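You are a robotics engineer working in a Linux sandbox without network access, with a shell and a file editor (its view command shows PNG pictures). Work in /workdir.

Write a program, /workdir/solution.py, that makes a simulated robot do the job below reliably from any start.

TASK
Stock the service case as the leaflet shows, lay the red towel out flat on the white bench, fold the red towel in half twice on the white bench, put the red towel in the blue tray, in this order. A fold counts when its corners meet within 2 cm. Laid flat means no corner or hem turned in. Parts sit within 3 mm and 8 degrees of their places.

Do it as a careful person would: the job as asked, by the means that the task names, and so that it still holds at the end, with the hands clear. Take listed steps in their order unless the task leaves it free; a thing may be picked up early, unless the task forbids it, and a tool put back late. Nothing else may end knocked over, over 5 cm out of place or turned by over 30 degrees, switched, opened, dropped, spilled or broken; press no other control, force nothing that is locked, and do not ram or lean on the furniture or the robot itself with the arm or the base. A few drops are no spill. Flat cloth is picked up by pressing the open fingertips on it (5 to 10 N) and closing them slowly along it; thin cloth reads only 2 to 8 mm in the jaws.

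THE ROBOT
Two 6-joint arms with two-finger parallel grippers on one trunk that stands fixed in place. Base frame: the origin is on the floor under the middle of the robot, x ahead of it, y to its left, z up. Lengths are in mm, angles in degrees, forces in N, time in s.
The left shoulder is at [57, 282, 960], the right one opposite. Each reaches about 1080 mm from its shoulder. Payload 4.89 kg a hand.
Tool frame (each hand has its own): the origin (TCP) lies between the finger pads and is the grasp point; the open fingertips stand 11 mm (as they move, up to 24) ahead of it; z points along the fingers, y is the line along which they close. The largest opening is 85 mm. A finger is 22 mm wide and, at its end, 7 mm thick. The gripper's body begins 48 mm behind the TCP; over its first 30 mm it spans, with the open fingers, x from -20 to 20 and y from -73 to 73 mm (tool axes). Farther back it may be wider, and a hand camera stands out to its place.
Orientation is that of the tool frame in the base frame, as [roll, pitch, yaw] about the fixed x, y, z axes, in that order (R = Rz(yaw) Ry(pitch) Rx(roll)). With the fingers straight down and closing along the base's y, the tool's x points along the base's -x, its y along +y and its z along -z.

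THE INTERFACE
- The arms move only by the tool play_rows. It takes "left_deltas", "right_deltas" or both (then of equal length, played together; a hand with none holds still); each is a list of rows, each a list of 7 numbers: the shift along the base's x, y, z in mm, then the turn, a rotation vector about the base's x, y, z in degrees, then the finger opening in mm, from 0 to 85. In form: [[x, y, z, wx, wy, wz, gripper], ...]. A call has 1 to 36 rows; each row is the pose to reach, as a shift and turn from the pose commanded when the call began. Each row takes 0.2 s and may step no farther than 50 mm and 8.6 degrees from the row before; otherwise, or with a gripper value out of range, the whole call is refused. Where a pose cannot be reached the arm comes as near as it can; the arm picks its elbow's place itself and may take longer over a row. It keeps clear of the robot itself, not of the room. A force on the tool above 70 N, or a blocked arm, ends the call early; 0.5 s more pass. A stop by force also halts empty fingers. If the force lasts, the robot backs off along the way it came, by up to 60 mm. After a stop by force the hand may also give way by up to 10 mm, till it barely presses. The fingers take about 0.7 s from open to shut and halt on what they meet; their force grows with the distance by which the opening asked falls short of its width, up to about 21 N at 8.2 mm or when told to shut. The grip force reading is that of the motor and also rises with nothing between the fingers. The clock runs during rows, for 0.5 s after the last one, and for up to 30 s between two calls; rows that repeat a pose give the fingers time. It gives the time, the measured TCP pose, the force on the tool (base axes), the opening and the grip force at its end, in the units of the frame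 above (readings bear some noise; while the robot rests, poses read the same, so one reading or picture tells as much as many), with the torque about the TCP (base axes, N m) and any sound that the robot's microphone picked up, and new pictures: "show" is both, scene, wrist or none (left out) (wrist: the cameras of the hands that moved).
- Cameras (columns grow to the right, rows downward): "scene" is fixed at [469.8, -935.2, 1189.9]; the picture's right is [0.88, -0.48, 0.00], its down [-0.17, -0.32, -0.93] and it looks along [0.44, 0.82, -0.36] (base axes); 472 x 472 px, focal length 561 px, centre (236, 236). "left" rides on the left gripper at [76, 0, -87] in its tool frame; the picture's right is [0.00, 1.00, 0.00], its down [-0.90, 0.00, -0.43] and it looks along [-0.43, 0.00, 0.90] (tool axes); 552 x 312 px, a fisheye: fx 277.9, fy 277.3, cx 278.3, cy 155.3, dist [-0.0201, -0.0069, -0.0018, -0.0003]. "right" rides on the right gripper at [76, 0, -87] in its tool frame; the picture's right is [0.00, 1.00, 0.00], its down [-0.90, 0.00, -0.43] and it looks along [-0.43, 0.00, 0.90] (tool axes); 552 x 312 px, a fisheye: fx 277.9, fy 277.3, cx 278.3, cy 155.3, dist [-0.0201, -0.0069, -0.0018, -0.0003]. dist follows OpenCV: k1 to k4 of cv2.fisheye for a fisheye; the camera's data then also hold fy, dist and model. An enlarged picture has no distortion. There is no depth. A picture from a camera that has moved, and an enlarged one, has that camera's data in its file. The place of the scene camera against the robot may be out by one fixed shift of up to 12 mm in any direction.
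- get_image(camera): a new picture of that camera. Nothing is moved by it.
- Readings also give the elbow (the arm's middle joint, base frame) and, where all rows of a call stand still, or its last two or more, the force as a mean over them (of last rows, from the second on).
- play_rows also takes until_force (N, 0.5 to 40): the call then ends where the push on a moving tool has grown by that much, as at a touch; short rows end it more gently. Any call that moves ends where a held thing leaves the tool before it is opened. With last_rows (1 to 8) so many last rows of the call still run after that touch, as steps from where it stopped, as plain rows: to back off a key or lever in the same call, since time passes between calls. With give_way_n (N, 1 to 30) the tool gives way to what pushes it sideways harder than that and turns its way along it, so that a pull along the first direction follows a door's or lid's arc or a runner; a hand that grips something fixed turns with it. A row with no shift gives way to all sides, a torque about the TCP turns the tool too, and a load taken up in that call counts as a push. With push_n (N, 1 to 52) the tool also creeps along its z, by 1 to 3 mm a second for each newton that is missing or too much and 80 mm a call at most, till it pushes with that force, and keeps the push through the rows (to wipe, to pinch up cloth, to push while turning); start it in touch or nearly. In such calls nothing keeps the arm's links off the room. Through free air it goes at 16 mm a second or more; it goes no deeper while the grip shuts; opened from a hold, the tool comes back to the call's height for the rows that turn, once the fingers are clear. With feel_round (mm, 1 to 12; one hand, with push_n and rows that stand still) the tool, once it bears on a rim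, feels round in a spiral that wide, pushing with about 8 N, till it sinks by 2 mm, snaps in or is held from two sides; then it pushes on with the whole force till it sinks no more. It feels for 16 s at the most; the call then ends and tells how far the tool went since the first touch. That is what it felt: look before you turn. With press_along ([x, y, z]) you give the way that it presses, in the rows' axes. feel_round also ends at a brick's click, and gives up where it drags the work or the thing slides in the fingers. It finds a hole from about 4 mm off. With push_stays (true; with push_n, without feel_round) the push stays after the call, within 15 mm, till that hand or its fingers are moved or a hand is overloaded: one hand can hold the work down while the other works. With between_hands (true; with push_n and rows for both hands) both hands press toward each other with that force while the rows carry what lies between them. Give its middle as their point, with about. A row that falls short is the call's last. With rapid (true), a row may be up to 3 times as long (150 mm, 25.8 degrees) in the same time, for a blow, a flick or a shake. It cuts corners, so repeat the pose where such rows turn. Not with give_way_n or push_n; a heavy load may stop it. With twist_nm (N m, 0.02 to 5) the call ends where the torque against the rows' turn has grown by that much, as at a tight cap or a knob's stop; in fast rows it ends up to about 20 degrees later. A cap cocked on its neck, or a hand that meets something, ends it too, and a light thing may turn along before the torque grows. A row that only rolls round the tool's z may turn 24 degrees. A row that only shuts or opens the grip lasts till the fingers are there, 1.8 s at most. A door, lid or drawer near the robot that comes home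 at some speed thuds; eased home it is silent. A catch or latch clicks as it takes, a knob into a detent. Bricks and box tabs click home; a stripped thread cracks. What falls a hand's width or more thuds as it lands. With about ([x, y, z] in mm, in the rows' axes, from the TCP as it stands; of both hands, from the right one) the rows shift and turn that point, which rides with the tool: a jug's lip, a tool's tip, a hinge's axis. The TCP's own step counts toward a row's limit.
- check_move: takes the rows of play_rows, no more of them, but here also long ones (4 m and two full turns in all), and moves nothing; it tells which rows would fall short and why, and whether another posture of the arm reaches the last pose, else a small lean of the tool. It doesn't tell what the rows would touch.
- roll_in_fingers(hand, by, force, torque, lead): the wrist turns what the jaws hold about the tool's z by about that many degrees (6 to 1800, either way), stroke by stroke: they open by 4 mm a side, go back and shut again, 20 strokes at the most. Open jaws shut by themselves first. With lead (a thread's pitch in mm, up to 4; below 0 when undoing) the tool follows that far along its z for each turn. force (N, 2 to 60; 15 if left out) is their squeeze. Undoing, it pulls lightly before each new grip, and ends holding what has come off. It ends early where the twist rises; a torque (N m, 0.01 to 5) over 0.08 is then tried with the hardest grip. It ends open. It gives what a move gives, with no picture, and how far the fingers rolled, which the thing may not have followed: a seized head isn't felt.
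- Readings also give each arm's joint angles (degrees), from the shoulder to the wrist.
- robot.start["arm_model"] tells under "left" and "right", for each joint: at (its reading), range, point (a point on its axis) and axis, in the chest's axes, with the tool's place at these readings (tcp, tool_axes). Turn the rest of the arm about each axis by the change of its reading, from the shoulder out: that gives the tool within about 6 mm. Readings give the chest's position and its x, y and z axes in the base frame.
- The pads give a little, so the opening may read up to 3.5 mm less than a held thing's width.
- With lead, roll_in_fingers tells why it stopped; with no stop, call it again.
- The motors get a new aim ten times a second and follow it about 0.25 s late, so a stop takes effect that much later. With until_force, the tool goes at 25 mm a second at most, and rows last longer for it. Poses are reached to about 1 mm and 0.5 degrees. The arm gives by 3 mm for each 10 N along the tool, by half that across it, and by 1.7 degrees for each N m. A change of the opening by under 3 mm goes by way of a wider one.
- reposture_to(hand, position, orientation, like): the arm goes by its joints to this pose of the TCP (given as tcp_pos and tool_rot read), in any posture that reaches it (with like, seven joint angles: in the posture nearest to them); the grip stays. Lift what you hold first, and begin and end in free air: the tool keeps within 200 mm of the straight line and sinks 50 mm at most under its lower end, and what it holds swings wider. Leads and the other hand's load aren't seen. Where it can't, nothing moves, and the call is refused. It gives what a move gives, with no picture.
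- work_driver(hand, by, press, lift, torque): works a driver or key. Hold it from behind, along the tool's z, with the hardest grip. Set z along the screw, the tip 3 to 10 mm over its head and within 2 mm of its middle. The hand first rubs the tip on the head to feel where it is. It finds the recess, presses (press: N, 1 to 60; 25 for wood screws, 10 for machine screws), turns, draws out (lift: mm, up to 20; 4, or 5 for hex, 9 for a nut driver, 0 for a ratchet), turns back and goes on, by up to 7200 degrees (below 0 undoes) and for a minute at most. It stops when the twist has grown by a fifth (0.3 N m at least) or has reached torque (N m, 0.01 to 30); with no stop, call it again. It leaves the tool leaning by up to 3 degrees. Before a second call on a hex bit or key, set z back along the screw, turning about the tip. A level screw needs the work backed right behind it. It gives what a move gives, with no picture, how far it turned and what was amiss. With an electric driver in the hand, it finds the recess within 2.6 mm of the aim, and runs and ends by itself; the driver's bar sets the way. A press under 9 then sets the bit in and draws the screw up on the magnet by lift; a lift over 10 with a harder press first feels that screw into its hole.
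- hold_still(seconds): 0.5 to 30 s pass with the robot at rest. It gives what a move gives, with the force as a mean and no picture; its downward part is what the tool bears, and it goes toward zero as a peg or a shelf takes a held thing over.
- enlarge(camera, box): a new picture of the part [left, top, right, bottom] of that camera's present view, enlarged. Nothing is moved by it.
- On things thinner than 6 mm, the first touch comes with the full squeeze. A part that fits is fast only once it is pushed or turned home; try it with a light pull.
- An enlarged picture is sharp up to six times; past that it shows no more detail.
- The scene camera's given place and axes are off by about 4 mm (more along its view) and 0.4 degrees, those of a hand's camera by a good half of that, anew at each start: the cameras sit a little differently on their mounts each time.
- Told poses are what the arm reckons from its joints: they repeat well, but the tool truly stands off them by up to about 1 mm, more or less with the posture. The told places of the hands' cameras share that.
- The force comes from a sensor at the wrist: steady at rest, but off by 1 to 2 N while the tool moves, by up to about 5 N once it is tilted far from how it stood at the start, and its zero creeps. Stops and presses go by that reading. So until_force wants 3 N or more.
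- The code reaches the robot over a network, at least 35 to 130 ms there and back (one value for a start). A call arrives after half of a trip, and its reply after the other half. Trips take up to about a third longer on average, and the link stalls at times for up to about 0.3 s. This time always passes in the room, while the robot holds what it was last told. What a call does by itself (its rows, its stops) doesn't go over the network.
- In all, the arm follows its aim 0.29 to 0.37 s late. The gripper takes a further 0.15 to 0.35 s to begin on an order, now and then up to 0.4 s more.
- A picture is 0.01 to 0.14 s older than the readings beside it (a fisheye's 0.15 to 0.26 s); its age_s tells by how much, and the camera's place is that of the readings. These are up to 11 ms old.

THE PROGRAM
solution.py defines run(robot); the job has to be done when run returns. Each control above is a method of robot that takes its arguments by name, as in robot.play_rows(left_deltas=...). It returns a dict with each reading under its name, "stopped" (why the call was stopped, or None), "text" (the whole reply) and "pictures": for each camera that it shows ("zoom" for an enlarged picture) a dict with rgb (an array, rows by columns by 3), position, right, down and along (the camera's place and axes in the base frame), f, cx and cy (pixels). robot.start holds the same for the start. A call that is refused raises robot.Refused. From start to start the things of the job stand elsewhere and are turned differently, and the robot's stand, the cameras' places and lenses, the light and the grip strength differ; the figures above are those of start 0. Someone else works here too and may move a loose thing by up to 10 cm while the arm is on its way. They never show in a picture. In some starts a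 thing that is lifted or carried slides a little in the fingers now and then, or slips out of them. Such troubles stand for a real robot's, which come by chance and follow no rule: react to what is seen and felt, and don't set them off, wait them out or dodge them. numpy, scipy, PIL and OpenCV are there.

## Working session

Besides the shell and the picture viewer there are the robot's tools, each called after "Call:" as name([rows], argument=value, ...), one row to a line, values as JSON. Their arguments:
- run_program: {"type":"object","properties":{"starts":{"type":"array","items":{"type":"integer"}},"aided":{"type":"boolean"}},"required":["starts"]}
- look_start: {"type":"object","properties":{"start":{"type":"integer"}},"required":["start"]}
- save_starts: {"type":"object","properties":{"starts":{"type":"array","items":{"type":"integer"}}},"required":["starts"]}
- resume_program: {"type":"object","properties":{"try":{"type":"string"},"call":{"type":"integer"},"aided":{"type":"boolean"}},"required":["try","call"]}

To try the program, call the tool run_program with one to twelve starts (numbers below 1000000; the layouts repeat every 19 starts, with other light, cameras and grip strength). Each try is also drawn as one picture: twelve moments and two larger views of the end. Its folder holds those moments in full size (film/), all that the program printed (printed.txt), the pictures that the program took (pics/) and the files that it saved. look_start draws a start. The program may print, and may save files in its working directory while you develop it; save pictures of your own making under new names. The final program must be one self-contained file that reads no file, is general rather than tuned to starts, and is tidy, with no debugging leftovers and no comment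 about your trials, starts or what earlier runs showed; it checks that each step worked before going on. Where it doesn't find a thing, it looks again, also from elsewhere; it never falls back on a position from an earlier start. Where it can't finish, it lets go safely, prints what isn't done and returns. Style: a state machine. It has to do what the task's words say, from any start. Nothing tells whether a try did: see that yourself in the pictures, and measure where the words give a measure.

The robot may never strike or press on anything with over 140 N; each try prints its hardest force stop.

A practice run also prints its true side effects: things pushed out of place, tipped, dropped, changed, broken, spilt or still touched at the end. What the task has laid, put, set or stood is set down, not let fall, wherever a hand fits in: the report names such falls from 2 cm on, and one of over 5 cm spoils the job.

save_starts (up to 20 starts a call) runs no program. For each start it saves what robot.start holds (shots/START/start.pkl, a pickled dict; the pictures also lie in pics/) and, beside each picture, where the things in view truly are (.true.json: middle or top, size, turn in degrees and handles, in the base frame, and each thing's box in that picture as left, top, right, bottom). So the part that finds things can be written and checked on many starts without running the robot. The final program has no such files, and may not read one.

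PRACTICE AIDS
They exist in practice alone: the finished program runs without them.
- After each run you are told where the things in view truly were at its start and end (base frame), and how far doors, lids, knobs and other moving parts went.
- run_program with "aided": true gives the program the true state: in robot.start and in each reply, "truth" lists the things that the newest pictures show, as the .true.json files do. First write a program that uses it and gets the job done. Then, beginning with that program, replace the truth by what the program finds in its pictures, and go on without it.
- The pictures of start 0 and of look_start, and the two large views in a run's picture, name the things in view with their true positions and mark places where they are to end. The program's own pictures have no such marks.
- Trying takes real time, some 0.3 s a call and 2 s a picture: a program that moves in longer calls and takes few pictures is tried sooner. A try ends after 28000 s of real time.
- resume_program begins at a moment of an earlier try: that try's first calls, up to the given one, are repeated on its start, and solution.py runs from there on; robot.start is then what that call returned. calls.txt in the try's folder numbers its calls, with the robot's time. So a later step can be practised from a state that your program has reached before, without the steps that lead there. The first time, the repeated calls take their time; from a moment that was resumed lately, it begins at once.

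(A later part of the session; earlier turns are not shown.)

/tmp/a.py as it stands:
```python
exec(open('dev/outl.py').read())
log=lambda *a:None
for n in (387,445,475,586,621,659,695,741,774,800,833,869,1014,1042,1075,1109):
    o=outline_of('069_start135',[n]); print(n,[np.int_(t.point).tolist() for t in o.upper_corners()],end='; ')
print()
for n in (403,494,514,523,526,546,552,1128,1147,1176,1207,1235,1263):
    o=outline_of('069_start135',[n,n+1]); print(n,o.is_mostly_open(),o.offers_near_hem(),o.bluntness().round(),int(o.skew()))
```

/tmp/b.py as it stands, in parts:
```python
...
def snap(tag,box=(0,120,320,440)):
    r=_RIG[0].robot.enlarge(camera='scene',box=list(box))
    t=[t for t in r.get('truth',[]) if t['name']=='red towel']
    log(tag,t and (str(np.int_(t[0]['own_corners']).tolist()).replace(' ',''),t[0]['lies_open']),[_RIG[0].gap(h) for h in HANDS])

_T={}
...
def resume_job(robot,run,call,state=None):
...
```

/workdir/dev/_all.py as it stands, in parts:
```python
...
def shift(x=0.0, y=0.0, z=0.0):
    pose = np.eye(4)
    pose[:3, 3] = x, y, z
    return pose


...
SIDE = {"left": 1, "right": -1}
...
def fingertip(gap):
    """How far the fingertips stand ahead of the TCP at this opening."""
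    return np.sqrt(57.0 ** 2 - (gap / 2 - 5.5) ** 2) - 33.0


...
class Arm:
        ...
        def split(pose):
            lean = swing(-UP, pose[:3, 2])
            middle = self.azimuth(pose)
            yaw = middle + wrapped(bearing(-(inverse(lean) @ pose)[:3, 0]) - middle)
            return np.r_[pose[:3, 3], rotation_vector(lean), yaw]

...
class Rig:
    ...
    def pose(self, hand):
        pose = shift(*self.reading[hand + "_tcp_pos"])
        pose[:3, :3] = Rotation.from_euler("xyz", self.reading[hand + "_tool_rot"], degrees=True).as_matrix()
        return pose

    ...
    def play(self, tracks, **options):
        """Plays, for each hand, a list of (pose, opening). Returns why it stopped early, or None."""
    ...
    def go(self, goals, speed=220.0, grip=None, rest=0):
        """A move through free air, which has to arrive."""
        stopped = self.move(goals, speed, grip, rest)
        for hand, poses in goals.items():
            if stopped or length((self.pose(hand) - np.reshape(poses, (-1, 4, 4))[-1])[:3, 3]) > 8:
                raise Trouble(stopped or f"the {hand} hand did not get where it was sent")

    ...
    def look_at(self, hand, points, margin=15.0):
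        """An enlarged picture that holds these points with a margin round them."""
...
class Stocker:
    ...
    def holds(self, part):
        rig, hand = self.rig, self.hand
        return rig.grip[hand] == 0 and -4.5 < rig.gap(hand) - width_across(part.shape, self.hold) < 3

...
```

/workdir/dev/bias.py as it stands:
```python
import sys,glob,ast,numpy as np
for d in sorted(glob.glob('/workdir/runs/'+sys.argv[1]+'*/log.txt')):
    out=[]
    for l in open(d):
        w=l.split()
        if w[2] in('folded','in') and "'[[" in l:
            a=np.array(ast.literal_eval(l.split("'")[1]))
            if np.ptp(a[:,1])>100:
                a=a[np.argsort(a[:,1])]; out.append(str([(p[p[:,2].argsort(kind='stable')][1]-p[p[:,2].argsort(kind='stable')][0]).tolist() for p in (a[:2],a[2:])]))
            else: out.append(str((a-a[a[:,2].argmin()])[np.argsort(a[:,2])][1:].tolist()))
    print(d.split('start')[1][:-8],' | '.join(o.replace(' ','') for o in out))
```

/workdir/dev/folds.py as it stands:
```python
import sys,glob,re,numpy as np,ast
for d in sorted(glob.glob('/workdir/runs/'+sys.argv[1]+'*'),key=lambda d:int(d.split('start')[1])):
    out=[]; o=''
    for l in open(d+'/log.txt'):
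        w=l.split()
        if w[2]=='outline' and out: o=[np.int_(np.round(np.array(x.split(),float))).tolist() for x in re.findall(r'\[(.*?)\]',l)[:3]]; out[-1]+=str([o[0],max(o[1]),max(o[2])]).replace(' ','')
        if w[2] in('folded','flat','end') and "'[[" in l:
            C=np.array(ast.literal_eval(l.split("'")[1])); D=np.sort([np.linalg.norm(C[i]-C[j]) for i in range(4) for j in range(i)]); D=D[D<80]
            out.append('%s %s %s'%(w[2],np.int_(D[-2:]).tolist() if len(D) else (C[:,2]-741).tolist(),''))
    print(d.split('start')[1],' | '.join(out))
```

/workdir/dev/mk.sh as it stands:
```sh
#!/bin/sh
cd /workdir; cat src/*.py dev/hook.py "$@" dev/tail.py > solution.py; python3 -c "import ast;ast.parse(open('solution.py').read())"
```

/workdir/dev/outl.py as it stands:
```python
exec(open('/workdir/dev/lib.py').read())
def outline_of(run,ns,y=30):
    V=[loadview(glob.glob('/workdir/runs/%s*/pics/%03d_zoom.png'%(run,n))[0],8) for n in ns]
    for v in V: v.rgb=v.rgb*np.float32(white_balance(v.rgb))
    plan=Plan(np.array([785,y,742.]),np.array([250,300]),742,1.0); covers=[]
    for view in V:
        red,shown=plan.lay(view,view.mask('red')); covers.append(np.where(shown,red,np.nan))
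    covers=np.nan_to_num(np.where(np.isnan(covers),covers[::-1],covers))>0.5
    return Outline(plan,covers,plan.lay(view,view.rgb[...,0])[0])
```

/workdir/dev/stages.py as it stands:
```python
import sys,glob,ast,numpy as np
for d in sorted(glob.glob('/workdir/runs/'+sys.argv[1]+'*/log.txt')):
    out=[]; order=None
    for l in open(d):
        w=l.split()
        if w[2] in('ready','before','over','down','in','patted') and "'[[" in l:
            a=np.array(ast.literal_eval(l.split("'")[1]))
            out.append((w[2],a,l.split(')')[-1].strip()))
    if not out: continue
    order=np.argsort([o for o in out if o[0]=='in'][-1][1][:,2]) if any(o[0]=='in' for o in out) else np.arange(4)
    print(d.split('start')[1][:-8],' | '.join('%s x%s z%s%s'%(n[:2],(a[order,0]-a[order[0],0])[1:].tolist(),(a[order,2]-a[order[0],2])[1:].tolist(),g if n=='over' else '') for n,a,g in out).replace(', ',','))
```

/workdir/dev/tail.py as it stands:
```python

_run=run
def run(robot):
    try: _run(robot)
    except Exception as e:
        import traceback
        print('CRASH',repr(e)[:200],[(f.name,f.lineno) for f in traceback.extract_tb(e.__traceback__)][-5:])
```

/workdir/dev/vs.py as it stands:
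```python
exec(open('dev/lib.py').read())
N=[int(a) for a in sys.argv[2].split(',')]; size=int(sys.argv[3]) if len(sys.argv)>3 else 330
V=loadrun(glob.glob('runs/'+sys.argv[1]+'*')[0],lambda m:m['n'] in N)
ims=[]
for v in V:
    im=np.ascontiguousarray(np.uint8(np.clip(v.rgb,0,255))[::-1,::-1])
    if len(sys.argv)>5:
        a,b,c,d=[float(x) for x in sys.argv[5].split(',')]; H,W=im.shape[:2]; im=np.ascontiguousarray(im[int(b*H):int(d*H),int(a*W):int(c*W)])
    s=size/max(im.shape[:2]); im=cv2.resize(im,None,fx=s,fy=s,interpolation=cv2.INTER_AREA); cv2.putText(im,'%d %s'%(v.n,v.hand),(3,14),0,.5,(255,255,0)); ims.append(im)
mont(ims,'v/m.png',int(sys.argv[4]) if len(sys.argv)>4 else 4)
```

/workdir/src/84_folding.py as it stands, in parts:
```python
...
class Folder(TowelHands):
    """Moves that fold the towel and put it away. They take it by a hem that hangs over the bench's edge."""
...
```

Call:
run_program(starts=[120,121,122,123,124,125,126,127,128,129], aided=true)

```text
start 120: the program ran to its end; ended at 840 s after 487 calls; force stops 0; side effects: none; picture: runs/083_start120/film.png
truly, at the start (base frame, mm): service case middle [967.0, -349.0, 756.0], turned 90.0 degrees; belt carton middle [715.0, -457.0, 775.0], turned -79.0 degrees; rod oil bottle middle [829.0, -471.0, 778.0], turned -118.0 degrees; swab tube middle [885.0, -149.0, 781.0], turned -75.0 degrees; spare feed motor middle [662.0, -487.0, 769.0], turned -104.0 degrees; grease pot middle [818.0, -370.0, 758.0], turned -28.0 degrees; fuse carton middle [904.0, -62.0, 760.0], turned 157.0 degrees; flanged idler middle [730.0, -62.0, 749.0], turned -160.0 degrees; idler spring middle [704.0, -318.0, 761.0], turned -51.0 degrees; small tape roll middle [648.0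, -237.0, 749.0], turned -89.0 degrees; red towel middle [757.0, 378.0, 760.0], its own corners [[733.0, 397.0, 741.0], [716.0, 263.0, 745.0], [772.0, 313.0, 771.0], [815.0, 507.0, 741.0]], 25% lying open; white bench top [945.0, 50.0, 740.0], turned -90.0 degrees; blue tray top [1097.0, 399.0, 744.0], turned -119.0 degrees; spring stand middle [655.0, -375.0, 749.0], turned 0.0 degrees
truly, at the end (base frame, mm): service case middle [967.0, -349.0, 756.0], turned 90.0 degrees; belt carton middle [921.0, -414.0, 780.0], turned -89.0 degrees; rod oil bottle middle [921.0, -350.0, 783.0], turned -133.0 degrees; swab tube middle [920.0, -285.0, 786.0], turned -81.0 degrees; spare feed motor middle [967.0, -413.0, 774.0], turned -101.0 degrees; grease pot middle [967.0, -349.0, 763.0], turned -90.0 degrees; fuse carton middle [967.0, -285.0, 765.0], turned 90.0 degrees; flanged idler middle [1014.0, -413.0, 766.0], turned 164.0 degrees; idler spring middle [1015.0, -349.0, 766.0], turned -54.0 degrees; small tape roll middle [1015.0, -285.0, 766.0], turned -73.0 degrees; red towel middle [1093.0, 404.0, 748.0], its own corners [[1073.0, 513.0, 755.0], [1066.0, 512.0, 747.0], [1076.0, 508.0, 747.0], [1074.0, 513.0, 745.0]], 27% lying open; white bench top [945.0, 50.0, 740.0], turned -90.0 degrees; blue tray top [1096.0, 399.0, 744.0], turned -118.0 degrees; spring stand middle [655.0, -375.0, 749.0], turned 0.0 degrees
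take_first_tip: the pinch caught too little cloth
The job is done.

start 121: the program ran to its end; ended at 959 s after 534 calls; force stops 0; side effects: none; picture: runs/083_start121/film.png
truly, at the start (base frame, mm): service case middle [930.0, -302.0, 756.0], turned -99.0 degrees; belt carton middle [731.0, -192.0, 775.0], turned 175.0 degrees; rod oil bottle middle [655.0, -300.0, 778.0], turned 163.0 degrees; swab tube middle [795.0, -215.0, 781.0], turned -74.0 degrees; spare feed motor middle [741.0, -379.0, 769.0], turned -127.0 degrees; grease pot middle [745.0, -135.0, 758.0], turned 97.0 degrees; fuse carton middle [746.0, -451.0, 760.0], turned -68.0 degrees; flanged idler middle [770.0, -509.0, 749.0], turned 178.0 degrees; idler spring middle [674.0, -376.0, 761.0], turned 69.0 degrees; small tape roll middle [888.0, -495.0, 749.0], turned -76.0 degrees; red towel middle [752.0, 257.0, 760.0], its own corners [[727.0, 271.0, 741.0], [724.0, 138.0, 741.0], [754.0, 185.0, 769.0], [822.0, 366.0, 741.0]], 25% lying open; white bench top [945.0, -50.0, 740.0], turned -90.0 degrees; blue tray top [1008.0, 332.0, 744.0], turned -112.0 degrees; spring stand middle [655.0, -475.0, 749.0], turned 0.0 degrees
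truly, at the end (base frame, mm): service case middle [930.0, -302.0, 756.0], turned -99.0 degrees; belt carton middle [987.0, -246.0, 780.0], turned 81.0 degrees; rod oil bottle middle [976.0, -310.0, 783.0], turned -163.0 degrees; swab tube middle [965.0, -373.0, 786.0], turned -84.0 degrees; spare feed motor middle [940.0, -238.0, 774.0], turned -116.0 degrees; grease pot middle [929.0, -302.0, 763.0], turned 81.0 degrees; fuse carton middle [919.0, -365.0, 765.0], turned -100.0 degrees; flanged idler middle [894.0, -231.0, 766.0], turned -180.0 degrees; idler spring middle [883.0, -294.0, 766.0], turned 77.0 degrees; small tape roll middle [872.0, -357.0, 766.0], turned -89.0 degrees; red towel middle [1001.0, 339.0, 748.0], its own corners [[965.0, 443.0, 747.0], [966.0, 444.0, 745.0], [970.0, 444.0, 751.0], [966.0, 446.0, 750.0]], 27% lying open; white bench top [945.0, -50.0, 740.0], turned -90.0 degrees; blue tray top [1008.0, 334.0, 744.0], turned -112.0 degrees; spring stand middle [655.0, -475.0, 749.0], turned 0.0 degrees
The job is done.

start 122: the program ran to its end; ended at 964 s after 573 calls; force stops 0; side effects: none; picture: runs/083_start122/film.png
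truly, at the start (base frame, mm): service case middle [956.0, -264.0, 756.0], turned 83.0 degrees; belt carton middle [857.0, -3.0, 775.0], turned -86.0 degrees; rod oil bottle middle [663.0, -467.0, 778.0], turned -65.0 degrees; swab tube middle [788.0, -216.0, 781.0], turned -106.0 degrees; spare feed motor middle [798.0, -31.0, 769.0], turned -167.0 degrees; grease pot middle [724.0, -243.0, 758.0], turned 128.0 degrees; fuse carton middle [978.0, -431.0, 760.0], turned 169.0 degrees; flanged idler middle [709.0, -399.0, 749.0], turned 109.0 degrees; idler spring middle [616.0, -469.0, 761.0], turned -134.0 degrees; small tape roll middle [664.0, -83.0, 749.0], turned -78.0 degrees; red towel middle [717.0, 402.0, 759.0], its own corners [[696.0, 431.0, 741.0], [645.0, 311.0, 741.0], [715.0, 321.0, 767.0], [818.0, 500.0, 741.0]], 28% lying open; white bench top [945.0, 50.0, 740.0], turned -90.0 degrees; blue tray top [994.0, 432.0, 744.0], turned -95.0 degrees; spring stand middle [655.0, -375.0, 749.0], turned 0.0 degrees
truly, at the end (base frame, mm): service case middle [956.0, -264.0, 756.0], turned 83.0 degrees; belt carton middle [902.0, -322.0, 780.0], turned -97.0 degrees; rod oil bottle middle [909.0, -258.0, 783.0], turned -28.0 degrees; swab tube middle [918.0, -195.0, 786.0], turned -104.0 degrees; spare feed motor middle [949.0, -327.0, 774.0], turned 168.0 degrees; grease pot middle [957.0, -264.0, 763.0], turned 83.0 degrees; fuse carton middle [964.0, -200.0, 765.0], turned -97.0 degrees; flanged idler middle [995.0, -334.0, 766.0], turned 105.0 degrees; idler spring middle [1002.0, -270.0, 766.0], turned -108.0 degrees; small tape roll middle [1011.0, -206.0, 766.0], turned -95.0 degrees; red towel middle [987.0, 437.0, 748.0], its own corners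 [[924.0, 526.0, 747.0], [925.0, 529.0, 745.0], [926.0, 531.0, 750.0], [923.0, 529.0, 748.0]], 27% lying open; white bench top [945.0, 50.0, 740.0], turned -90.0 degrees; blue tray top [993.0, 433.0, 744.0], turned -95.0 degrees; spring stand middle [655.0, -375.0, 749.0], turned 0.0 degrees
The job is done.

start 123: the program ran to its end; ended at 831 s after 487 calls; force stops 0; side effects: none; picture: runs/083_start123/film.png
truly, at the start (base frame, mm): service case middle [943.0, -306.0, 756.0], turned -176.0 degrees; belt carton middle [771.0, -352.0, 775.0], turned 62.0 degrees; rod oil bottle middle [727.0, -432.0, 778.0], turned 155.0 degrees; swab tube middle [797.0, -77.0, 781.0], turned -86.0 degrees; spare feed motor middle [841.0, -148.0, 769.0], turned 9.0 degrees; grease pot middle [895.0, -75.0, 758.0], turned -32.0 degrees; fuse carton middle [898.0, -449.0, 760.0], turned 147.0 degrees; flanged idler middle [713.0, -326.0, 749.0], turned -35.0 degrees; idler spring middle [763.0, -257.0, 761.0], turned 126.0 degrees; small tape roll middle [725.0, -167.0, 749.0], turned 172.0 degrees; red towel middle [756.0, 342.0, 759.0], its own corners [[718.0, 364.0, 741.0], [703.0, 218.0, 751.0], [777.0, 236.0, 753.0], [855.0, 437.0, 741.0]], 31% lying open; white bench top [945.0, 50.0, 740.0], turned -90.0 degrees; blue tray top [1051.0, 266.0, 744.0], turned -107.0 degrees; spring stand middle [655.0, -375.0, 749.0], turned 0.0 degrees
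truly, at the end (base frame, mm): service case middle [943.0, -306.0, 756.0], turned -176.0 degrees; belt carton middle [1010.0, -348.0, 780.0], turned 4.0 degrees; rod oil bottle middle [946.0, -352.0, 783.0], turned 153.0 degrees; swab tube middle [883.0, -357.0, 786.0], turned -115.0 degrees; spare feed motor middle [1007.0, -301.0, 774.0], turned -42.0 degrees; grease pot middle [944.0, -306.0, 763.0], turned -177.0 degrees; fuse carton middle [879.0, -310.0, 765.0], turned 4.0 degrees; flanged idler middle [1004.0, -254.0, 766.0], turned -74.0 degrees; idler spring middle [940.0, -259.0, 766.0], turned 75.0 degrees; small tape roll middle [876.0, -262.0, 766.0], turned 59.0 degrees; red towel middle [1045.0, 272.0, 748.0], its own corners [[999.0, 369.0, 748.0], [1000.0, 374.0, 745.0], [1004.0, 372.0, 757.0], [999.0, 373.0, 750.0]], 26% lying open; white bench top [945.0, 50.0, 740.0], turned -90.0 degrees; blue tray top [1051.0, 267.0, 744.0], turned -107.0 degrees; spring stand middle [655.0, -375.0, 749.0], turned 0.0 degrees
The job is done.

start 124: the program ran to its end; ended at 1309 s after 765 calls; force stops 0; side effects: none; picture: runs/083_start124/film.png
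truly, at the start (base frame, mm): service case middle [878.0, -457.0, 756.0], turned -15.0 degrees; belt carton middle [663.0, -156.0, 775.0], turned -17.0 degrees; rod oil bottle middle [748.0, -247.0, 778.0], turned 64.0 degrees; swab tube middle [804.0, -201.0, 781.0], turned -86.0 degrees; spare feed motor middle [643.0, -261.0, 769.0], turned -118.0 degrees; grease pot middle [762.0, -144.0, 758.0], turned -87.0 degrees; fuse carton middle [934.0, -203.0, 760.0], turned 6.0 degrees; flanged idler middle [892.0, -121.0, 749.0], turned 37.0 degrees; idler spring middle [687.0, -416.0, 761.0], turned 125.0 degrees; small tape roll middle [672.0, -343.0, 749.0], turned -76.0 degrees; red towel middle [755.0, 332.0, 760.0], its own corners [[727.0, 345.0, 741.0], [709.0, 214.0, 741.0], [752.0, 252.0, 777.0], [826.0, 439.0, 741.0]], 30% lying open; white bench top [945.0, -50.0, 740.0], turned -90.0 degrees; blue tray top [1102.0, 252.0, 744.0], turned -58.0 degrees; spring stand middle [655.0, -475.0, 749.0], turned 0.0 degrees
truly, at the end (base frame, mm): service case middle [878.0, -457.0, 756.0], turned -15.0 degrees; belt carton middle [827.0, -395.0, 780.0], turned -15.0 degrees; rod oil bottle middle [890.0, -412.0, 783.0], turned 49.0 degrees; swab tube middle [952.0, -428.0, 786.0], turned -100.0 degrees; spare feed motor middle [816.0, -441.0, 774.0], turned -55.0 degrees; grease pot middle [877.0, -457.0, 763.0], turned 165.0 degrees; fuse carton middle [940.0, -473.0, 765.0], turned -15.0 degrees; flanged idler middle [804.0, -486.0, 766.0], turned -51.0 degrees; idler spring middle [866.0, -503.0, 766.0], turned 80.0 degrees; small tape roll middle [928.0, -520.0, 766.0], turned -145.0 degrees; red towel middle [1096.0, 246.0, 748.0], its own corners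 [[995.0, 283.0, 752.0], [992.0, 283.0, 747.0], [991.0, 277.0, 747.0], [992.0, 283.0, 745.0]], 27% lying open; white bench top [945.0, -50.0, 740.0], turned -90.0 degrees; blue tray top [1104.0, 248.0, 744.0], turned -58.0 degrees; spring stand middle [655.0, -475.0, 749.0], turned 0.0 degrees
SHORT 243.9 ['stopped in row 12 (right hand): the held thing left the tool; the commanded pose is now the measured one'] stopped in row 12 (right hand): the held thing left the tool; the commanded pose is now the measured one
seat_part: stopped in row 12 (right hand): the held thing left the tool; the commanded pose is now the measured one
The job is done.

start 125: the program ran to its end; ended at 806 s after 482 calls; force stops 0; side effects: none; picture: runs/083_start125/film.png
truly, at the start (base frame, mm): service case middle [928.0, -350.0, 756.0], turned -67.0 degrees; belt carton middle [689.0, -427.0, 775.0], turned -10.0 degrees; rod oil bottle middle [862.0, -645.0, 778.0], turned -120.0 degrees; swab tube middle [783.0, -355.0, 781.0], turned -78.0 degrees; spare feed motor middle [690.0, -362.0, 769.0], turned 6.0 degrees; grease pot middle [675.0, -258.0, 758.0], turned -176.0 degrees; fuse carton middle [963.0, -558.0, 760.0], turned 84.0 degrees; flanged idler middle [829.0, -556.0, 749.0], turned -10.0 degrees; idler spring middle [727.0, -179.0, 761.0], turned -46.0 degrees; small tape roll middle [753.0, -543.0, 749.0], turned 121.0 degrees; red towel middle [722.0, 265.0, 760.0], its own corners [[701.0, 274.0, 741.0], [651.0, 168.0, 742.0], [713.0, 186.0, 763.0], [831.0, 377.0, 741.0]], 28% lying open; white bench top [945.0, -100.0, 740.0], turned -90.0 degrees; blue tray top [973.0, 114.0, 744.0], turned -101.0 degrees; spring stand middle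 [655.0, -525.0, 749.0], turned 0.0 degrees
truly, at the end (base frame, mm): service case middle [928.0, -350.0, 756.0], turned -67.0 degrees; belt carton middle [946.0, -273.0, 780.0], turned -67.0 degrees; rod oil bottle middle [971.0, -331.0, 783.0], turned -101.0 degrees; swab tube middle [996.0, -390.0, 786.0], turned -79.0 degrees; spare feed motor middle [903.0, -290.0, 774.0], turned 26.0 degrees; grease pot middle [927.0, -350.0, 763.0], turned 113.0 degrees; fuse carton middle [952.0, -409.0, 765.0], turned 113.0 degrees; flanged idler middle [859.0, -308.0, 766.0], turned 1.0 degrees; idler spring middle [884.0, -368.0, 766.0], turned -62.0 degrees; small tape roll middle [909.0, -427.0, 766.0], turned 153.0 degrees; red towel middle [967.0, 115.0, 748.0], its own corners [[917.0, 213.0, 753.0], [912.0, 211.0, 748.0], [915.0, 211.0, 747.0], [916.0, 214.0, 745.0]], 26% lying open; white bench top [945.0, -100.0, 740.0], turned -90.0 degrees; blue tray top [975.0, 112.0, 744.0], turned -101.0 degrees; spring stand middle [655.0, -525.0, 749.0], turned 0.0 degrees
The job is done.

start 126: the program ran to its end; ended at 966 s after 545 calls; force stops 0; side effects: none; picture: runs/083_start126/film.png
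truly, at the start (base frame, mm): service case middle [957.0, -478.0, 756.0], turned -85.0 degrees; belt carton middle [924.0, -320.0, 775.0], turned -69.0 degrees; rod oil bottle middle [809.0, -532.0, 778.0], turned -21.0 degrees; swab tube middle [815.0, -240.0, 781.0], turned -80.0 degrees; spare feed motor middle [919.0, -624.0, 769.0], turned 142.0 degrees; grease pot middle [800.0, -446.0, 758.0], turned 163.0 degrees; fuse carton middle [796.0, -189.0, 760.0], turned 20.0 degrees; flanged idler middle [653.0, -220.0, 749.0], turned 30.0 degrees; idler spring middle [645.0, -370.0, 761.0], turned 107.0 degrees; small tape roll middle [709.0, -404.0, 749.0], turned -169.0 degrees; red towel middle [746.0, 271.0, 759.0], its own corners [[718.0, 309.0, 742.0], [683.0, 166.0, 741.0], [751.0, 178.0, 763.0], [823.0, 382.0, 741.0]], 28% lying open; white bench top [945.0, -100.0, 740.0], turned -90.0 degrees; blue tray top [1062.0, 197.0, 744.0], turned -109.0 degrees; spring stand middle [655.0, -525.0, 749.0], turned 0.0 degrees
truly, at the end (base frame, mm): service case middle [957.0, -478.0, 756.0], turned -85.0 degrees; belt carton middle [998.0, -409.0, 780.0], turned -85.0 degrees; rod oil bottle middle [1003.0, -474.0, 783.0], turned -31.0 degrees; swab tube middle [1008.0, -537.0, 786.0], turned -100.0 degrees; spare feed motor middle [952.0, -414.0, 774.0], turned 150.0 degrees; grease pot middle [956.0, -477.0, 763.0], turned 94.0 degrees; fuse carton middle [962.0, -542.0, 765.0], turned 94.0 degrees; flanged idler middle [905.0, -418.0, 766.0], turned 32.0 degrees; idler spring middle [909.0, -482.0, 766.0], turned 108.0 degrees; small tape roll middle [915.0, -545.0, 766.0], turned -170.0 degrees; red towel middle [1055.0, 205.0, 751.0], its own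 corners [[1033.0, 302.0, 755.0], [1010.0, 306.0, 755.0], [1025.0, 308.0, 759.0], [1021.0, 308.0, 759.0]], 25% lying open; white bench top [945.0, -100.0, 740.0], turned -90.0 degrees; blue tray top [1065.0, 196.0, 744.0], turned -109.0 degrees; spring stand middle [655.0, -525.0, 749.0], turned 0.0 degrees
The job is done.

start 127: the program ran to its end; ended at 839 s after 490 calls; force stops 0; side effects: none; picture: runs/083_start127/film.png
truly, at the start (base frame, mm): service case middle [938.0, -231.0, 756.0], turned 175.0 degrees; belt carton middle [738.0, -261.0, 775.0], turned 21.0 degrees; rod oil bottle middle [747.0, -359.0, 778.0], turned 102.0 degrees; swab tube middle [785.0, -204.0, 781.0], turned -109.0 degrees; spare feed motor middle [772.0, -409.0, 769.0], turned 79.0 degrees; grease pot middle [704.0, -170.0, 758.0], turned 46.0 degrees; fuse carton middle [659.0, -233.0, 760.0], turned -47.0 degrees; flanged idler middle [774.0, -150.0, 749.0], turned -97.0 degrees; idler spring middle [877.0, -410.0, 761.0], turned 27.0 degrees; small tape roll middle [885.0, -16.0, 749.0], turned 82.0 degrees; red towel middle [761.0, 425.0, 759.0], its own corners [[731.0, 444.0, 741.0], [691.0, 308.0, 744.0], [769.0, 327.0, 755.0], [871.0, 511.0, 741.0]], 28% lying open; white bench top [945.0, 50.0, 740.0], turned -90.0 degrees; blue tray top [1051.0, 384.0, 744.0], turned -76.0 degrees; spring stand middle [655.0, -375.0, 749.0], turned 0.0 degrees
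truly, at the end (base frame, mm): service case middle [938.0, -232.0, 756.0], turned 175.0 degrees; belt carton middle [998.0, -284.0, 780.0], turned -5.0 degrees; rod oil bottle middle [934.0, -279.0, 783.0], turned 103.0 degrees; swab tube middle [870.0, -273.0, 786.0], turned -120.0 degrees; spare feed motor middle [1002.0, -238.0, 774.0], turned 43.0 degrees; grease pot middle [938.0, -232.0, 763.0], turned -5.0 degrees; fuse carton middle [874.0, -226.0, 765.0], turned -5.0 degrees; flanged idler middle [1006.0, -191.0, 766.0], turned -149.0 degrees; idler spring middle [942.0, -185.0, 766.0], turned 83.0 degrees; small tape roll middle [879.0, -179.0, 766.0], turned 158.0 degrees; red towel middle [1042.0, 385.0, 749.0], its own corners [[956.0, 447.0, 748.0], [954.0, 442.0, 747.0], [971.0, 455.0, 747.0], [949.0, 448.0, 745.0]], 26% lying open; white bench top [945.0, 50.0, 740.0], turned -90.0 degrees; blue tray top [1051.0, 384.0, 744.0], turned -76.0 degrees; spring stand middle [655.0, -375.0, 749.0], turned 0.0 degrees
The job is done.

start 128: the program ran to its end; ended at 867 s after 518 calls; force stops 0; side effects: none; picture: runs/083_start128/film.png
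truly, at the start (base frame, mm): service case middle [929.0, -284.0, 756.0], turned -91.0 degrees; belt carton middle [803.0, -151.0, 775.0], turned -15.0 degrees; rod oil bottle middle [789.0, -206.0, 778.0], turned 101.0 degrees; swab tube middle [737.0, -308.0, 781.0], turned -105.0 degrees; spare feed motor middle [702.0, -564.0, 769.0], turned 155.0 degrees; grease pot middle [875.0, -438.0, 758.0], turned -4.0 degrees; fuse carton middle [676.0, -395.0, 760.0], turned 117.0 degrees; flanged idler middle [676.0, -248.0, 749.0], turned -27.0 degrees; idler spring middle [782.0, -299.0, 761.0], turned -39.0 degrees; small tape roll middle [934.0, -508.0, 749.0], turned 74.0 degrees; red towel middle [739.0, 311.0, 759.0], its own corners [[713.0, 345.0, 741.0], [654.0, 223.0, 742.0], [705.0, 237.0, 770.0], [871.0, 393.0, 743.0]], 29% lying open; white bench top [945.0, -50.0, 740.0], turned -90.0 degrees; blue tray top [1068.0, 282.0, 744.0], turned -109.0 degrees; spring stand middle [655.0, -475.0, 749.0], turned 0.0 degrees
truly, at the end (base frame, mm): service case middle [929.0, -284.0, 756.0], turned -91.0 degrees; belt carton middle [977.0, -220.0, 780.0], turned -90.0 degrees; rod oil bottle middle [976.0, -284.0, 783.0], turned 41.0 degrees; swab tube middle [975.0, -348.0, 786.0], turned -103.0 degrees; spare feed motor middle [930.0, -220.0, 774.0], turned 175.0 degrees; grease pot middle [929.0, -284.0, 763.0], turned 89.0 degrees; fuse carton middle [928.0, -348.0, 765.0], turned 90.0 degrees; flanged idler middle [883.0, -219.0, 766.0], turned -30.0 degrees; idler spring middle [882.0, -284.0, 766.0], turned -37.0 degrees; small tape roll middle [881.0, -347.0, 766.0], turned 79.0 degrees; red towel middle [1063.0, 291.0, 747.0], its own corners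 [[1025.0, 394.0, 750.0], [1022.0, 395.0, 748.0], [1024.0, 394.0, 747.0], [1025.0, 395.0, 745.0]], 27% lying open; white bench top [945.0, -50.0, 740.0], turned -90.0 degrees; blue tray top [1068.0, 286.0, 744.0], turned -109.0 degrees; spring stand middle [655.0, -475.0, 749.0], turned 0.0 degrees
The job is done.

start 129: the program ran to its end; ended at 893 s after 545 calls; force stops 0; side effects: none; picture: runs/083_start129/film.png
truly, at the start (base frame, mm): service case middle [936.0, -394.0, 756.0], turned -74.0 degrees; belt carton middle [713.0, -537.0, 775.0], turned -42.0 degrees; rod oil bottle middle [884.0, -598.0, 778.0], turned -21.0 degrees; swab tube middle [675.0, -182.0, 781.0], turned -125.0 degrees; spare feed motor middle [706.0, -409.0, 769.0], turned 94.0 degrees; grease pot middle [865.0, -114.0, 758.0], turned 122.0 degrees; fuse carton middle [774.0, -367.0, 760.0], turned 157.0 degrees; flanged idler middle [643.0, -251.0, 749.0], turned 111.0 degrees; idler spring middle [786.0, -463.0, 761.0], turned 88.0 degrees; small tape roll middle [782.0, -235.0, 749.0], turned 49.0 degrees; red towel middle [740.0, 305.0, 761.0], its own corners [[712.0, 347.0, 742.0], [677.0, 198.0, 742.0], [728.0, 224.0, 777.0], [815.0, 407.0, 741.0]], 29% lying open; white bench top [945.0, -50.0, 740.0], turned -90.0 degrees; blue tray top [1011.0, 193.0, 744.0], turned -83.0 degrees; spring stand middle [655.0, -475.0, 749.0], turned 0.0 degrees
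truly, at the end (base frame, mm): service case middle [936.0, -394.0, 756.0], turned -74.0 degrees; belt carton middle [964.0, -320.0, 780.0], turned -74.0 degrees; rod oil bottle middle [982.0, -381.0, 783.0], turned -11.0 degrees; swab tube middle [999.0, -442.0, 786.0], turned -150.0 degrees; spare feed motor middle [919.0, -332.0, 774.0], turned 110.0 degrees; grease pot middle [936.0, -394.0, 763.0], turned 106.0 degrees; fuse carton middle [954.0, -456.0, 765.0], turned 105.0 degrees; flanged idler middle [874.0, -345.0, 766.0], turned 97.0 degrees; idler spring middle [891.0, -407.0, 766.0], turned 86.0 degrees; small tape roll middle [909.0, -469.0, 766.0], turned 50.0 degrees; red towel middle [1004.0, 196.0, 748.0], its own corners [[924.0, 270.0, 747.0], [924.0, 274.0, 745.0], [926.0, 274.0, 750.0], [921.0, 271.0, 749.0]], 27% lying open; white bench top [945.0, -50.0, 740.0], turned -90.0 degrees; blue tray top [1011.0, 193.0, 744.0], turned -83.0 degrees; spring stand middle [655.0, -475.0, 749.0], turned 0.0 degrees
The job is done.
```

```bash
cd /workdir && python3 dev/folds.py 083; python3 dev/bias.py 083; python3 dev/stages.py 083; for s in 126 127; do grep -E " (ready|over|down|in tray|layers|end) " runs/083_start$s/log.txt | tail -7 | cut -c1-150; done
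```

```text
120 flat [1, 4, 0, 0] [[348,285,351,291],7,3] | folded [5, 7] [[175,295,175,291],2,0] | folded [15, 16] [[150,168,150,170],4,0] | end [10, 10] 
121 flat [0, 2, 0, 1] [[292,347,291,352],4,2] | flat [0, 2, 0, 0] [[351,291,348,289],4,2] | folded [2, 5] [[171,294,175,293],3,1] | folded [5, 5] [[147,170,150,174],5,0] | end [6, 7] 
122 flat [0, 1, 0, 4] [[290,345,291,354],4,1] | flat [0, 1, 0, 4] [[352,290,348,293],2,2] | folded [3, 7] [[171,294,176,294],2,2] | folded [7, 7] [[148,171,148,173],4,0] | end [5, 6] 
123 flat [1, 0, 7, 2] [[349,287,352,288],4,4] | folded [5, 9] [[170,295,177,290],4,1] | folded [9, 11] [[148,171,148,172],4,0] | end [10, 12] 
124 flat [0, 11, 3, 3] [[352,286,352,290],5,4] | folded [5, 7] [[173,295,172,290],2,1] | folded [8, 10] [[146,170,148,174],5,0] | end [7, 8] 
125 flat [3, 1, 0, 2] [[352,288,350,293],4,1] | folded [6, 6] [[174,294,177,292],1,1] | folded [9, 9] [[148,171,150,172],5,0] | end [7, 8] 
126 flat [1, 0, 0, 0] [[352,282,350,291],6,7] | folded [4, 6] [[171,296,170,292],4,4] | folded [10, 14] [[149,170,149,173],5,0] | end [15, 23] 
127 flat [0, 3, 1, 0] [[351,292,353,291],1,3] | folded [3, 4] [[174,294,177,290],2,1] | folded [17, 19] [[147,170,149,171],5,0] | end [21, 23] 
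128 flat [0, 5, 0, 1] [[288,346,291,351],4,1] | flat [0, 4, 0, 0] [[351,291,345,289],4,1] | folded [2, 5] [[173,294,172,292],3,1] | folded [7, 8] [[148,170,150,174],5,0] | end [4, 5] 
129 flat [2, 5, 0, 2] [[356,287,351,292],4,2] | folded [1, 7] [[172,295,175,292],3,0] | folded [6, 7] [[149,173,150,175],4,0] | end [5, 5] 
120 [[-3,-4,6],[-5,2,0]] | [[14,4,0],[16,1,2],[3,4,9]] | [[-6,-4,2],[4,-3,2],[-1,0,10]]
121 [[2,0,2],[-2,-2,5]] | [[1,0,2],[-4,3,3],[-3,1,5]] | [[0,-1,2],[0,1,5],[4,1,6]]
122 [[-1,-2,2],[-6,-1,4]] | [[0,-3,2],[-7,0,3],[-5,2,4]] | [[0,-3,2],[-1,1,3],[2,3,5]]
123 [[2,-2,9],[-4,1,3]] | [[-2,-5,2],[-4,-1,4],[-3,-2,11]] | [[0,-5,3],[-1,-1,5],[4,-1,12]]
124 [[1,-1,7],[0,3,5]] | [[-2,0,1],[-4,-5,1],[-5,-4,8]] | [[1,0,2],[-3,-5,2],[3,-2,7]]
125 [[-3,-2,5],[-5,2,3]] | [[-8,-3,2],[0,-3,2],[-7,0,7]] | [[0,-3,2],[-2,-4,3],[2,-1,8]]
126 [[0,1,4],[-1,6,3]] | [[6,0,2],[-8,3,5],[-3,3,6]] | [[-23,-3,0],[-9,4,4],[-13,2,4]]
127 [[-4,-1,2],[-2,2,1]] | [[16,7,1],[4,5,3],[18,6,3]] | [[4,-7,2],[24,2,2],[8,-2,3]]
128 [[1,0,2],[-4,0,3]] | [[-7,-1,2],[1,-2,2],[-6,-2,4]] | [[0,-1,2],[-2,-1,3],[1,-1,5]]
129 [[0,-1,1],[-2,1,7]] | [[-1,-3,2],[-7,-1,2],[-5,0,4]] | [[-1,-4,2],[-3,-2,4],[2,0,5]]
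120 re x[-13,1,-12] z[-4,2,9] | ov x[-3,2,0] z[15,-1,12][4.0,4.0] | do x[-10,2,-7] z[11,0,10] | in x[-6,4,-1] z[2,2,10]
121 re x[-1,-9,-7] z[3,11,13] | ov x[0,-1,1] z[2,7,6][4.0,4.0] | do x[-1,-5,-3] z[2,6,6] | in x[0,0,4] z[2,5,6]
122 re x[-1,-7,-7] z[4,2,7] | ov x[0,-1,0] z[2,9,8][4.4,4.0] | do x[-1,-6,-5] z[2,8,8] | in x[0,-1,2] z[2,3,5]
123 re x[-3,-5,-6] z[2,4,9] | ov x[1,1,2] z[1,4,4][4.0,4.0] | do x[-1,-3,-2] z[2,5,6] | in x[0,-1,4] z[3,5,12]
124 re x[-3,-5,-9] z[3,3,12] | ov x[1,0,1] z[4,3,7][4.4,4.0] | do x[-3,-3,-4] z[5,4,7] | in x[1,-3,3] z[2,2,7]
125 re x[-1,-9,-10] z[3,1,8] | ov x[1,-1,0] z[1,11,9][4.0,4.0] | do x[0,-7,-5] z[1,9,9] | in x[0,-2,2] z[2,3,8]
126 re x[-6,-9,-14] z[-3,3,2] | ov x[-3,-1,-4] z[6,11,15][4.4,4.0] | do x[-4,-7,-11] z[3,9,10] | in x[-23,-9,-13] z[0,4,4]
127 re x[-14,1,-12] z[-5,1,1] | ov x[-4,1,-1] z[15,-3,12][3.9,3.9] | do x[-12,2,-8] z[11,-1,11] | in x[4,24,8] z[2,2,3]
128 re x[1,-6,-6] z[2,1,5] | ov x[0,-1,0] z[1,9,8][4.0,4.0] | do x[0,-6,-4] z[1,7,7] | in x[0,-2,1] z[2,3,5]
129 re x[-2,-8,-7] z[5,4,6] | ov x[0,-1,1] z[2,8,7][4.4,4.0] | do x[0,-5,-4] z[2,8,7] | in x[-1,-3,2] z[2,4,5]
867.7 v159 ready ('[[594,124,741],[588,124,738],[585,127,744],[580,127,743]]', 0.26) [7.1, 7.1]
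909.6 v163 layers [5.2, 4.4]
917.6 v163 over ('[[917,119,940],[914,119,946],[916,122,951],[913,121,955]]', 0.06) [4.4, 4.0]
923.6 v163 down ('[[793,120,765],[789,119,768],[786,122,774],[782,122,775]]', 0.24) [4.4, 4.0]
927.4 v163 in tray ('[[785,119,755],[762,116,755],[776,123,759],[772,121,759]]', 0.26) [18.5, 18.1]
938.7 v164 in tray [-94.2 -85.8] [89.9 60.2] 24620.0
959.7 v166 end ('[[1033,302,755],[1010,306,755],[1025,308,759],[1021,308,759]]', 0.25) [85.3, 18.1]
736.3 v154 ready ('[[582,148,743],[580,143,737],[595,150,743],[594,151,742]]', 0.27) [7.5, 7.3]
780.6 v158 layers [4.4, 4.7]
788.9 v158 over ('[[919,148,950],[916,143,953],[921,150,935],[920,150,938]]', 0.06) [3.9, 3.9]
795.0 v158 down ('[[790,147,775],[786,143,775],[800,149,763],[798,149,764]]', 0.24) [3.9, 3.9]
798.7 v158 in tray ('[[779,145,748],[775,140,747],[795,149,747],[771,147,745]]', 0.26) [17.9, 17.9]
809.9 v159 in tray [-93.6 -81.6] [93.7 69.6] 25754.0
832.4 v161 end ('[[956,447,748],[954,442,747],[971,455,747],[949,448,745]]', 0.26) [85.3, 17.9]
```

```bash
cd /workdir && for s in 120 127 126 129; do echo $s; awk '/STATE fold_again/{f=1} /STATE ready/{f=0} f' runs/083_start$s/log.txt | grep -E " (back|station|corner left|fold|folded) " | cut -d' ' -f3- | cut -c1-100; done
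```

```text
120
back ('[[683,116,831],[683,112,830],[657,123,743],[654,126,741]]', 0.25) [2.4, 2.4]
corner left [653.8 125.1]
fold [683.8 125.1] [675.6 -51. ]
corner left [654.8 126.1]
station ('[[670,126,789],[671,122,787],[657,123,743],[654,126,741]]', 0.24) [2.4, 2.4]
fold [674.8 125.1] [666.6 -51. ]
corner left [658.8 127.1]
station ('[[661,126,775],[661,122,773],[661,124,743],[659,127,741]]', 0.24) [2.4, 2.4]
fold [668.8 125.1] [660.6 -51. ]
station ('[[656,126,769],[656,121,767],[660,124,743],[658,127,741]]', 0.25) [2.4, 2.4]
folded ('[[647,127,750],[644,123,741],[660,124,743],[658,127,741]]', 0.26) [7.2, 7.2]
127
back ('[[684,147,828],[683,142,828],[652,151,744],[650,151,742]]', 0.24) [2.3, 2.3]
corner left [651.3 148.5]
fold [681.3 148.5] [674.3 -25. ]
corner left [651.3 148.5]
station ('[[668,150,786],[667,145,786],[652,151,744],[650,151,742]]', 0.25) [2.3, 2.3]
fold [672.3 148.5] [665.3 -25. ]
corner left [652.3 149.5]
station ('[[659,149,774],[658,144,774],[653,151,748],[650,151,742]]', 0.25) [2.3, 2.3]
fold [666.3 148.5] [659.3 -25. ]
station ('[[654,149,765],[652,144,765],[658,151,743],[657,152,742]]', 0.25) [2.3, 2.3]
folded ('[[644,150,744],[640,145,741],[658,151,744],[656,152,742]]', 0.27) [7.3, 7.3]
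126
back ('[[658,127,745],[652,127,741],[684,112,830],[681,109,833]]', 0.25) [2.7, 2.7]
corner left [652.8 127.2]
fold [686.5 127.2] [669.8 -45.3]
corner left [651.8 127.2]
station ('[[658,127,746],[652,127,741],[673,128,787],[670,126,789]]', 0.24) [2.7, 2.7]
fold [676.5 127.2] [660.8 -45.3]
corner left [651.8 128.2]
station ('[[657,127,745],[651,127,741],[664,127,774],[660,125,776]]', 0.25) [2.7, 2.7]
fold [670.5 127.2] [654.8 -45.3]
station ('[[655,127,746],[649,127,741],[657,128,769],[654,126,771]]', 0.25) [2.7, 2.7]
folded ('[[655,127,743],[649,127,741],[646,130,747],[641,130,746]]', 0.26) [7.6, 7.1]
129
back ('[[657,128,747],[655,131,741],[686,120,828],[686,119,827]]', 0.25) [2.3, 2.3]
corner left [656.5 130.7]
fold [684.5 130.7] [678.5 -47.3]
corner left [656.5 131.7]
station ('[[657,129,747],[655,131,741],[672,131,786],[672,130,784]]', 0.26) [2.7, 2.3]
fold [675.5 130.7] [669.5 -47.3]
corner left [655.5 131.7]
station ('[[656,128,747],[655,131,741],[663,130,773],[663,129,772]]', 0.25) [2.7, 2.3]
fold [668.5 130.7] [663.5 -47.3]
station ('[[655,128,747],[655,131,741],[657,130,768],[657,129,766]]', 0.26) [2.7, 2.3]
folded ('[[654,128,743],[655,131,741],[650,131,745],[648,130,743]]', 0.26) [7.1, 7.1]
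```

```bash
cd /workdir && grep "STATE fill_tray\|STATE fold_again" runs/083_start12[067]/log.txt; cat > dev/x1.py <<'E'
def _slip(self, gap=22.0):
    rig = self.rig
    def shot(t):
        snap(t); rig.look_at('left',np.array(_T['red towel']['own_corners']).mean(0),45)
    shot('step')
    tips = {hand: rig.pose(hand) @ shift(z=fingertip(0)) for hand in self.holds}
    rig.play({hand: [(pose @ shift(0, np.sign(pose[2, 1]) * g / 2, -fingertip(g)), g)
                     for g in (gap / 2, gap, gap, gap, gap)] for hand, pose in tips.items()})
    shot('step'); P={h:rig.pose(h) for h in tips}
    for y,back in((10,7),(20,14),(20,24),(20,34),(20,45)):
        rig.go({hand: shift(y=SIDE[hand] * y) @ P[hand] @ shift(z=-back) for hand in tips}, speed=60); shot('step')
    self.holds.clear()
Folder.slip_out=_slip
def run(robot):
    job,state=resume_job(robot,RUN,CALL); state()
    for l in open('log.txt'):
        if "'[[" in l and l.split()[2] in ('step',): print(l.split("'")[1])
E
c=$(grep "STATE fill_tray" runs/083_start127/log.txt | awk '{print $NF}'); echo "RUN,CALL='083_start127',$c" > /tmp/a.py; dev/mk.sh /tmp/a.py dev/x1.py; python3 dev/vs.py 083_start126 163 500 1; cp v/m.png /tmp/m1.png; python3 dev/vs.py 083_start127 158 500 1; python3 -c "
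import cv2,numpy as np
a,b=cv2.imread('/tmp/m1.png'),cv2.imread('v/m.png');h=min(len(a),len(b));cv2.imwrite('v/m.png',np.hstack([a[:h],b[:h]]))"
```

```text
runs/083_start120/log.txt:642.6 v145 STATE fold_again call 401
runs/083_start120/log.txt:764.1 v159 STATE fill_tray call 457
runs/083_start126/log.txt:778.0 v147 STATE fold_again call 459
runs/083_start126/log.txt:894.0 v161 STATE fill_tray call 515
runs/083_start127/log.txt:645.0 v142 STATE fold_again call 404
runs/083_start127/log.txt:765.0 v156 STATE fill_tray call 460
```

View /workdir/v/m.png

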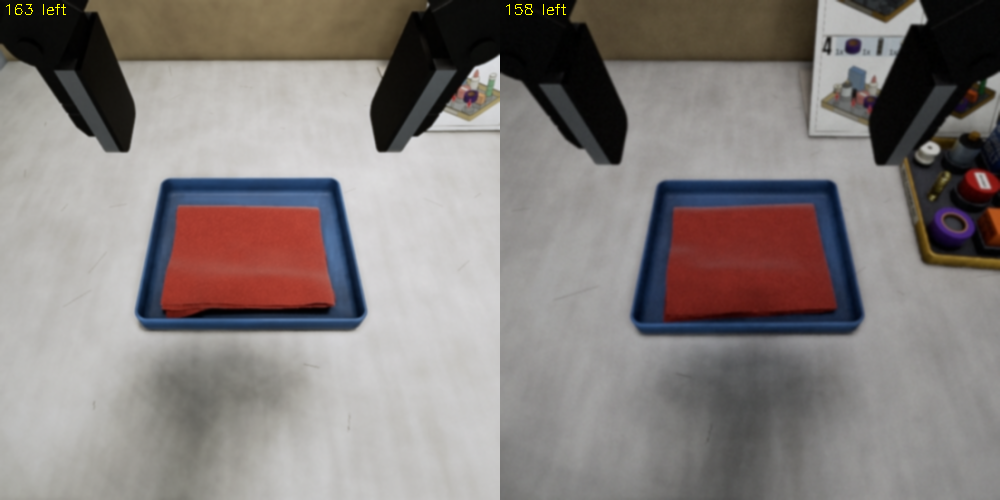

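Call:
resume_program(try="083_start127", call=460, aided=true)

```text
start 127: the program ran to its end; ended at 815 s after 35 calls; force stops 0; side effects: none; picture: runs/084_start127/film.png
truly, at the start (base frame, mm): service case middle [938.0, -231.0, 756.0], turned 175.0 degrees; belt carton middle [738.0, -261.0, 775.0], turned 21.0 degrees; rod oil bottle middle [747.0, -359.0, 778.0], turned 102.0 degrees; swab tube middle [785.0, -204.0, 781.0], turned -109.0 degrees; spare feed motor middle [772.0, -409.0, 769.0], turned 79.0 degrees; grease pot middle [704.0, -170.0, 758.0], turned 46.0 degrees; fuse carton middle [659.0, -233.0, 760.0], turned -47.0 degrees; flanged idler middle [774.0, -150.0, 749.0], turned -97.0 degrees; idler spring middle [877.0, -410.0, 761.0], turned 27.0 degrees; small tape roll middle [885.0, -16.0, 749.0], turned 82.0 degrees; red towel middle [761.0, 425.0, 759.0], its own corners [[731.0, 444.0, 741.0], [691.0, 308.0, 744.0], [769.0, 327.0, 755.0], [871.0, 511.0, 741.0]], 28% lying open; white bench top [945.0, 50.0, 740.0], turned -90.0 degrees; blue tray top [1051.0, 384.0, 744.0], turned -76.0 degrees; spring stand middle [655.0, -375.0, 749.0], turned 0.0 degrees
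truly, at the end (base frame, mm): service case middle [938.0, -232.0, 756.0], turned 175.0 degrees; belt carton middle [998.0, -284.0, 780.0], turned -5.0 degrees; rod oil bottle middle [934.0, -279.0, 783.0], turned 103.0 degrees; swab tube middle [870.0, -273.0, 786.0], turned -120.0 degrees; spare feed motor middle [1002.0, -238.0, 774.0], turned 43.0 degrees; grease pot middle [938.0, -232.0, 763.0], turned -5.0 degrees; fuse carton middle [874.0, -226.0, 765.0], turned -5.0 degrees; flanged idler middle [1006.0, -191.0, 766.0], turned -149.0 degrees; idler spring middle [942.0, -185.0, 766.0], turned 83.0 degrees; small tape roll middle [879.0, -179.0, 766.0], turned 158.0 degrees; red towel middle [850.0, 63.0, 749.0], its own corners [[785.0, 148.0, 749.0], [782.0, 143.0, 747.0], [799.0, 150.0, 747.0], [777.0, 149.0, 745.0]], 27% lying open; white bench top [945.0, 50.0, 740.0], turned -90.0 degrees; blue tray top [856.0, 60.0, 744.0], turned -90.0 degrees; blue tray middle [856.0, 60.0, 755.0], turned -90.0 degrees; spring stand middle [655.0, -375.0, 749.0], turned 0.0 degrees
[[789,149,775],[786,144,776],[800,151,764],[798,151,764]]
[[787,146,779],[785,142,778],[800,150,769],[796,149,770]]
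[[786,145,781],[784,140,779],[799,148,772],[796,148,774]]
[[783,140,775],[782,143,747],[799,150,748],[777,149,746]]
[[785,148,749],[782,143,747],[799,150,747],[777,149,745]]
[[785,148,749],[782,143,747],[799,150,747],[777,149,745]]
[[785,148,749],[782,143,747],[799,150,747],[777,149,745]]
```

```bash
cd /workdir && python3 dev/vs.py 084 2,3,4,5,6,8 330 6
```

```text
(no output)
```

View /workdir/v/m.png

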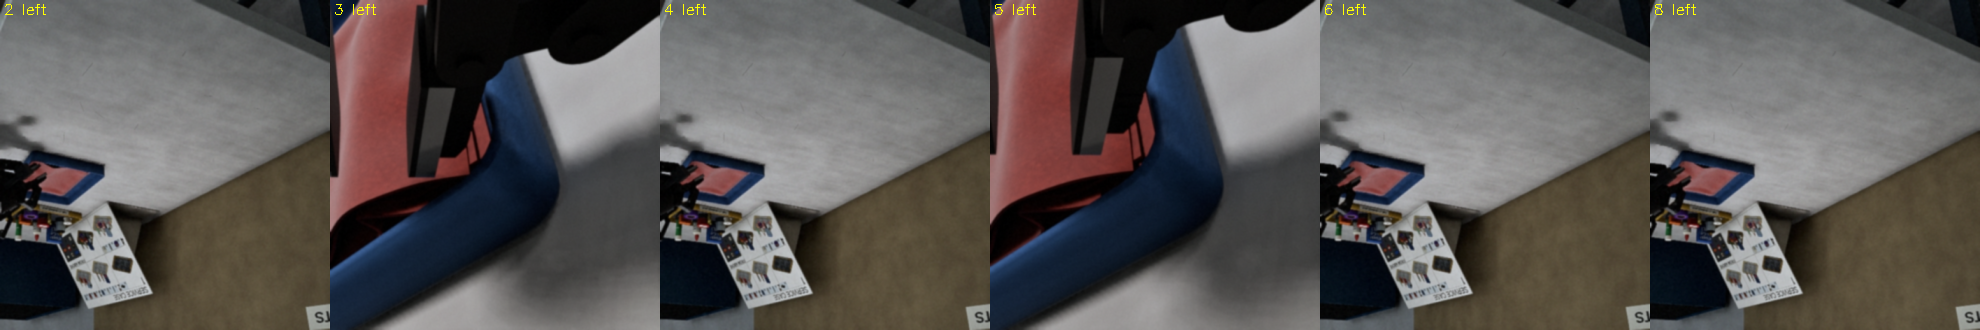

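```bash
cd /workdir && ls runs/084_start127/pics | grep png | tr '\n' ' '; python3 - <<'E'
import cv2,glob,numpy as np
F=sorted(glob.glob('runs/084_start127/pics/*zoom*.png'))
ims=[cv2.resize(cv2.imread(f),(400,400),interpolation=cv2.INTER_AREA)[::-1,::-1] for f in F[5:13:2]]
cv2.imwrite('v/m.png',np.hstack(ims))
E
```

```text
508_zoom.png 510_zoom.png 511_zoom.png 518_zoom.png 520_zoom.png 521_zoom.png 522_zoom.png 524_zoom.png 525_zoom.png 527_zoom.png 528_zoom.png 530_zoom.png 531_zoom.png 533_zoom.png 534_zoom.png 536_zoom.png 537_zoom.png 539_zoom.png 540_zoom.png 541_zoom.png 544_zoom.png 
```

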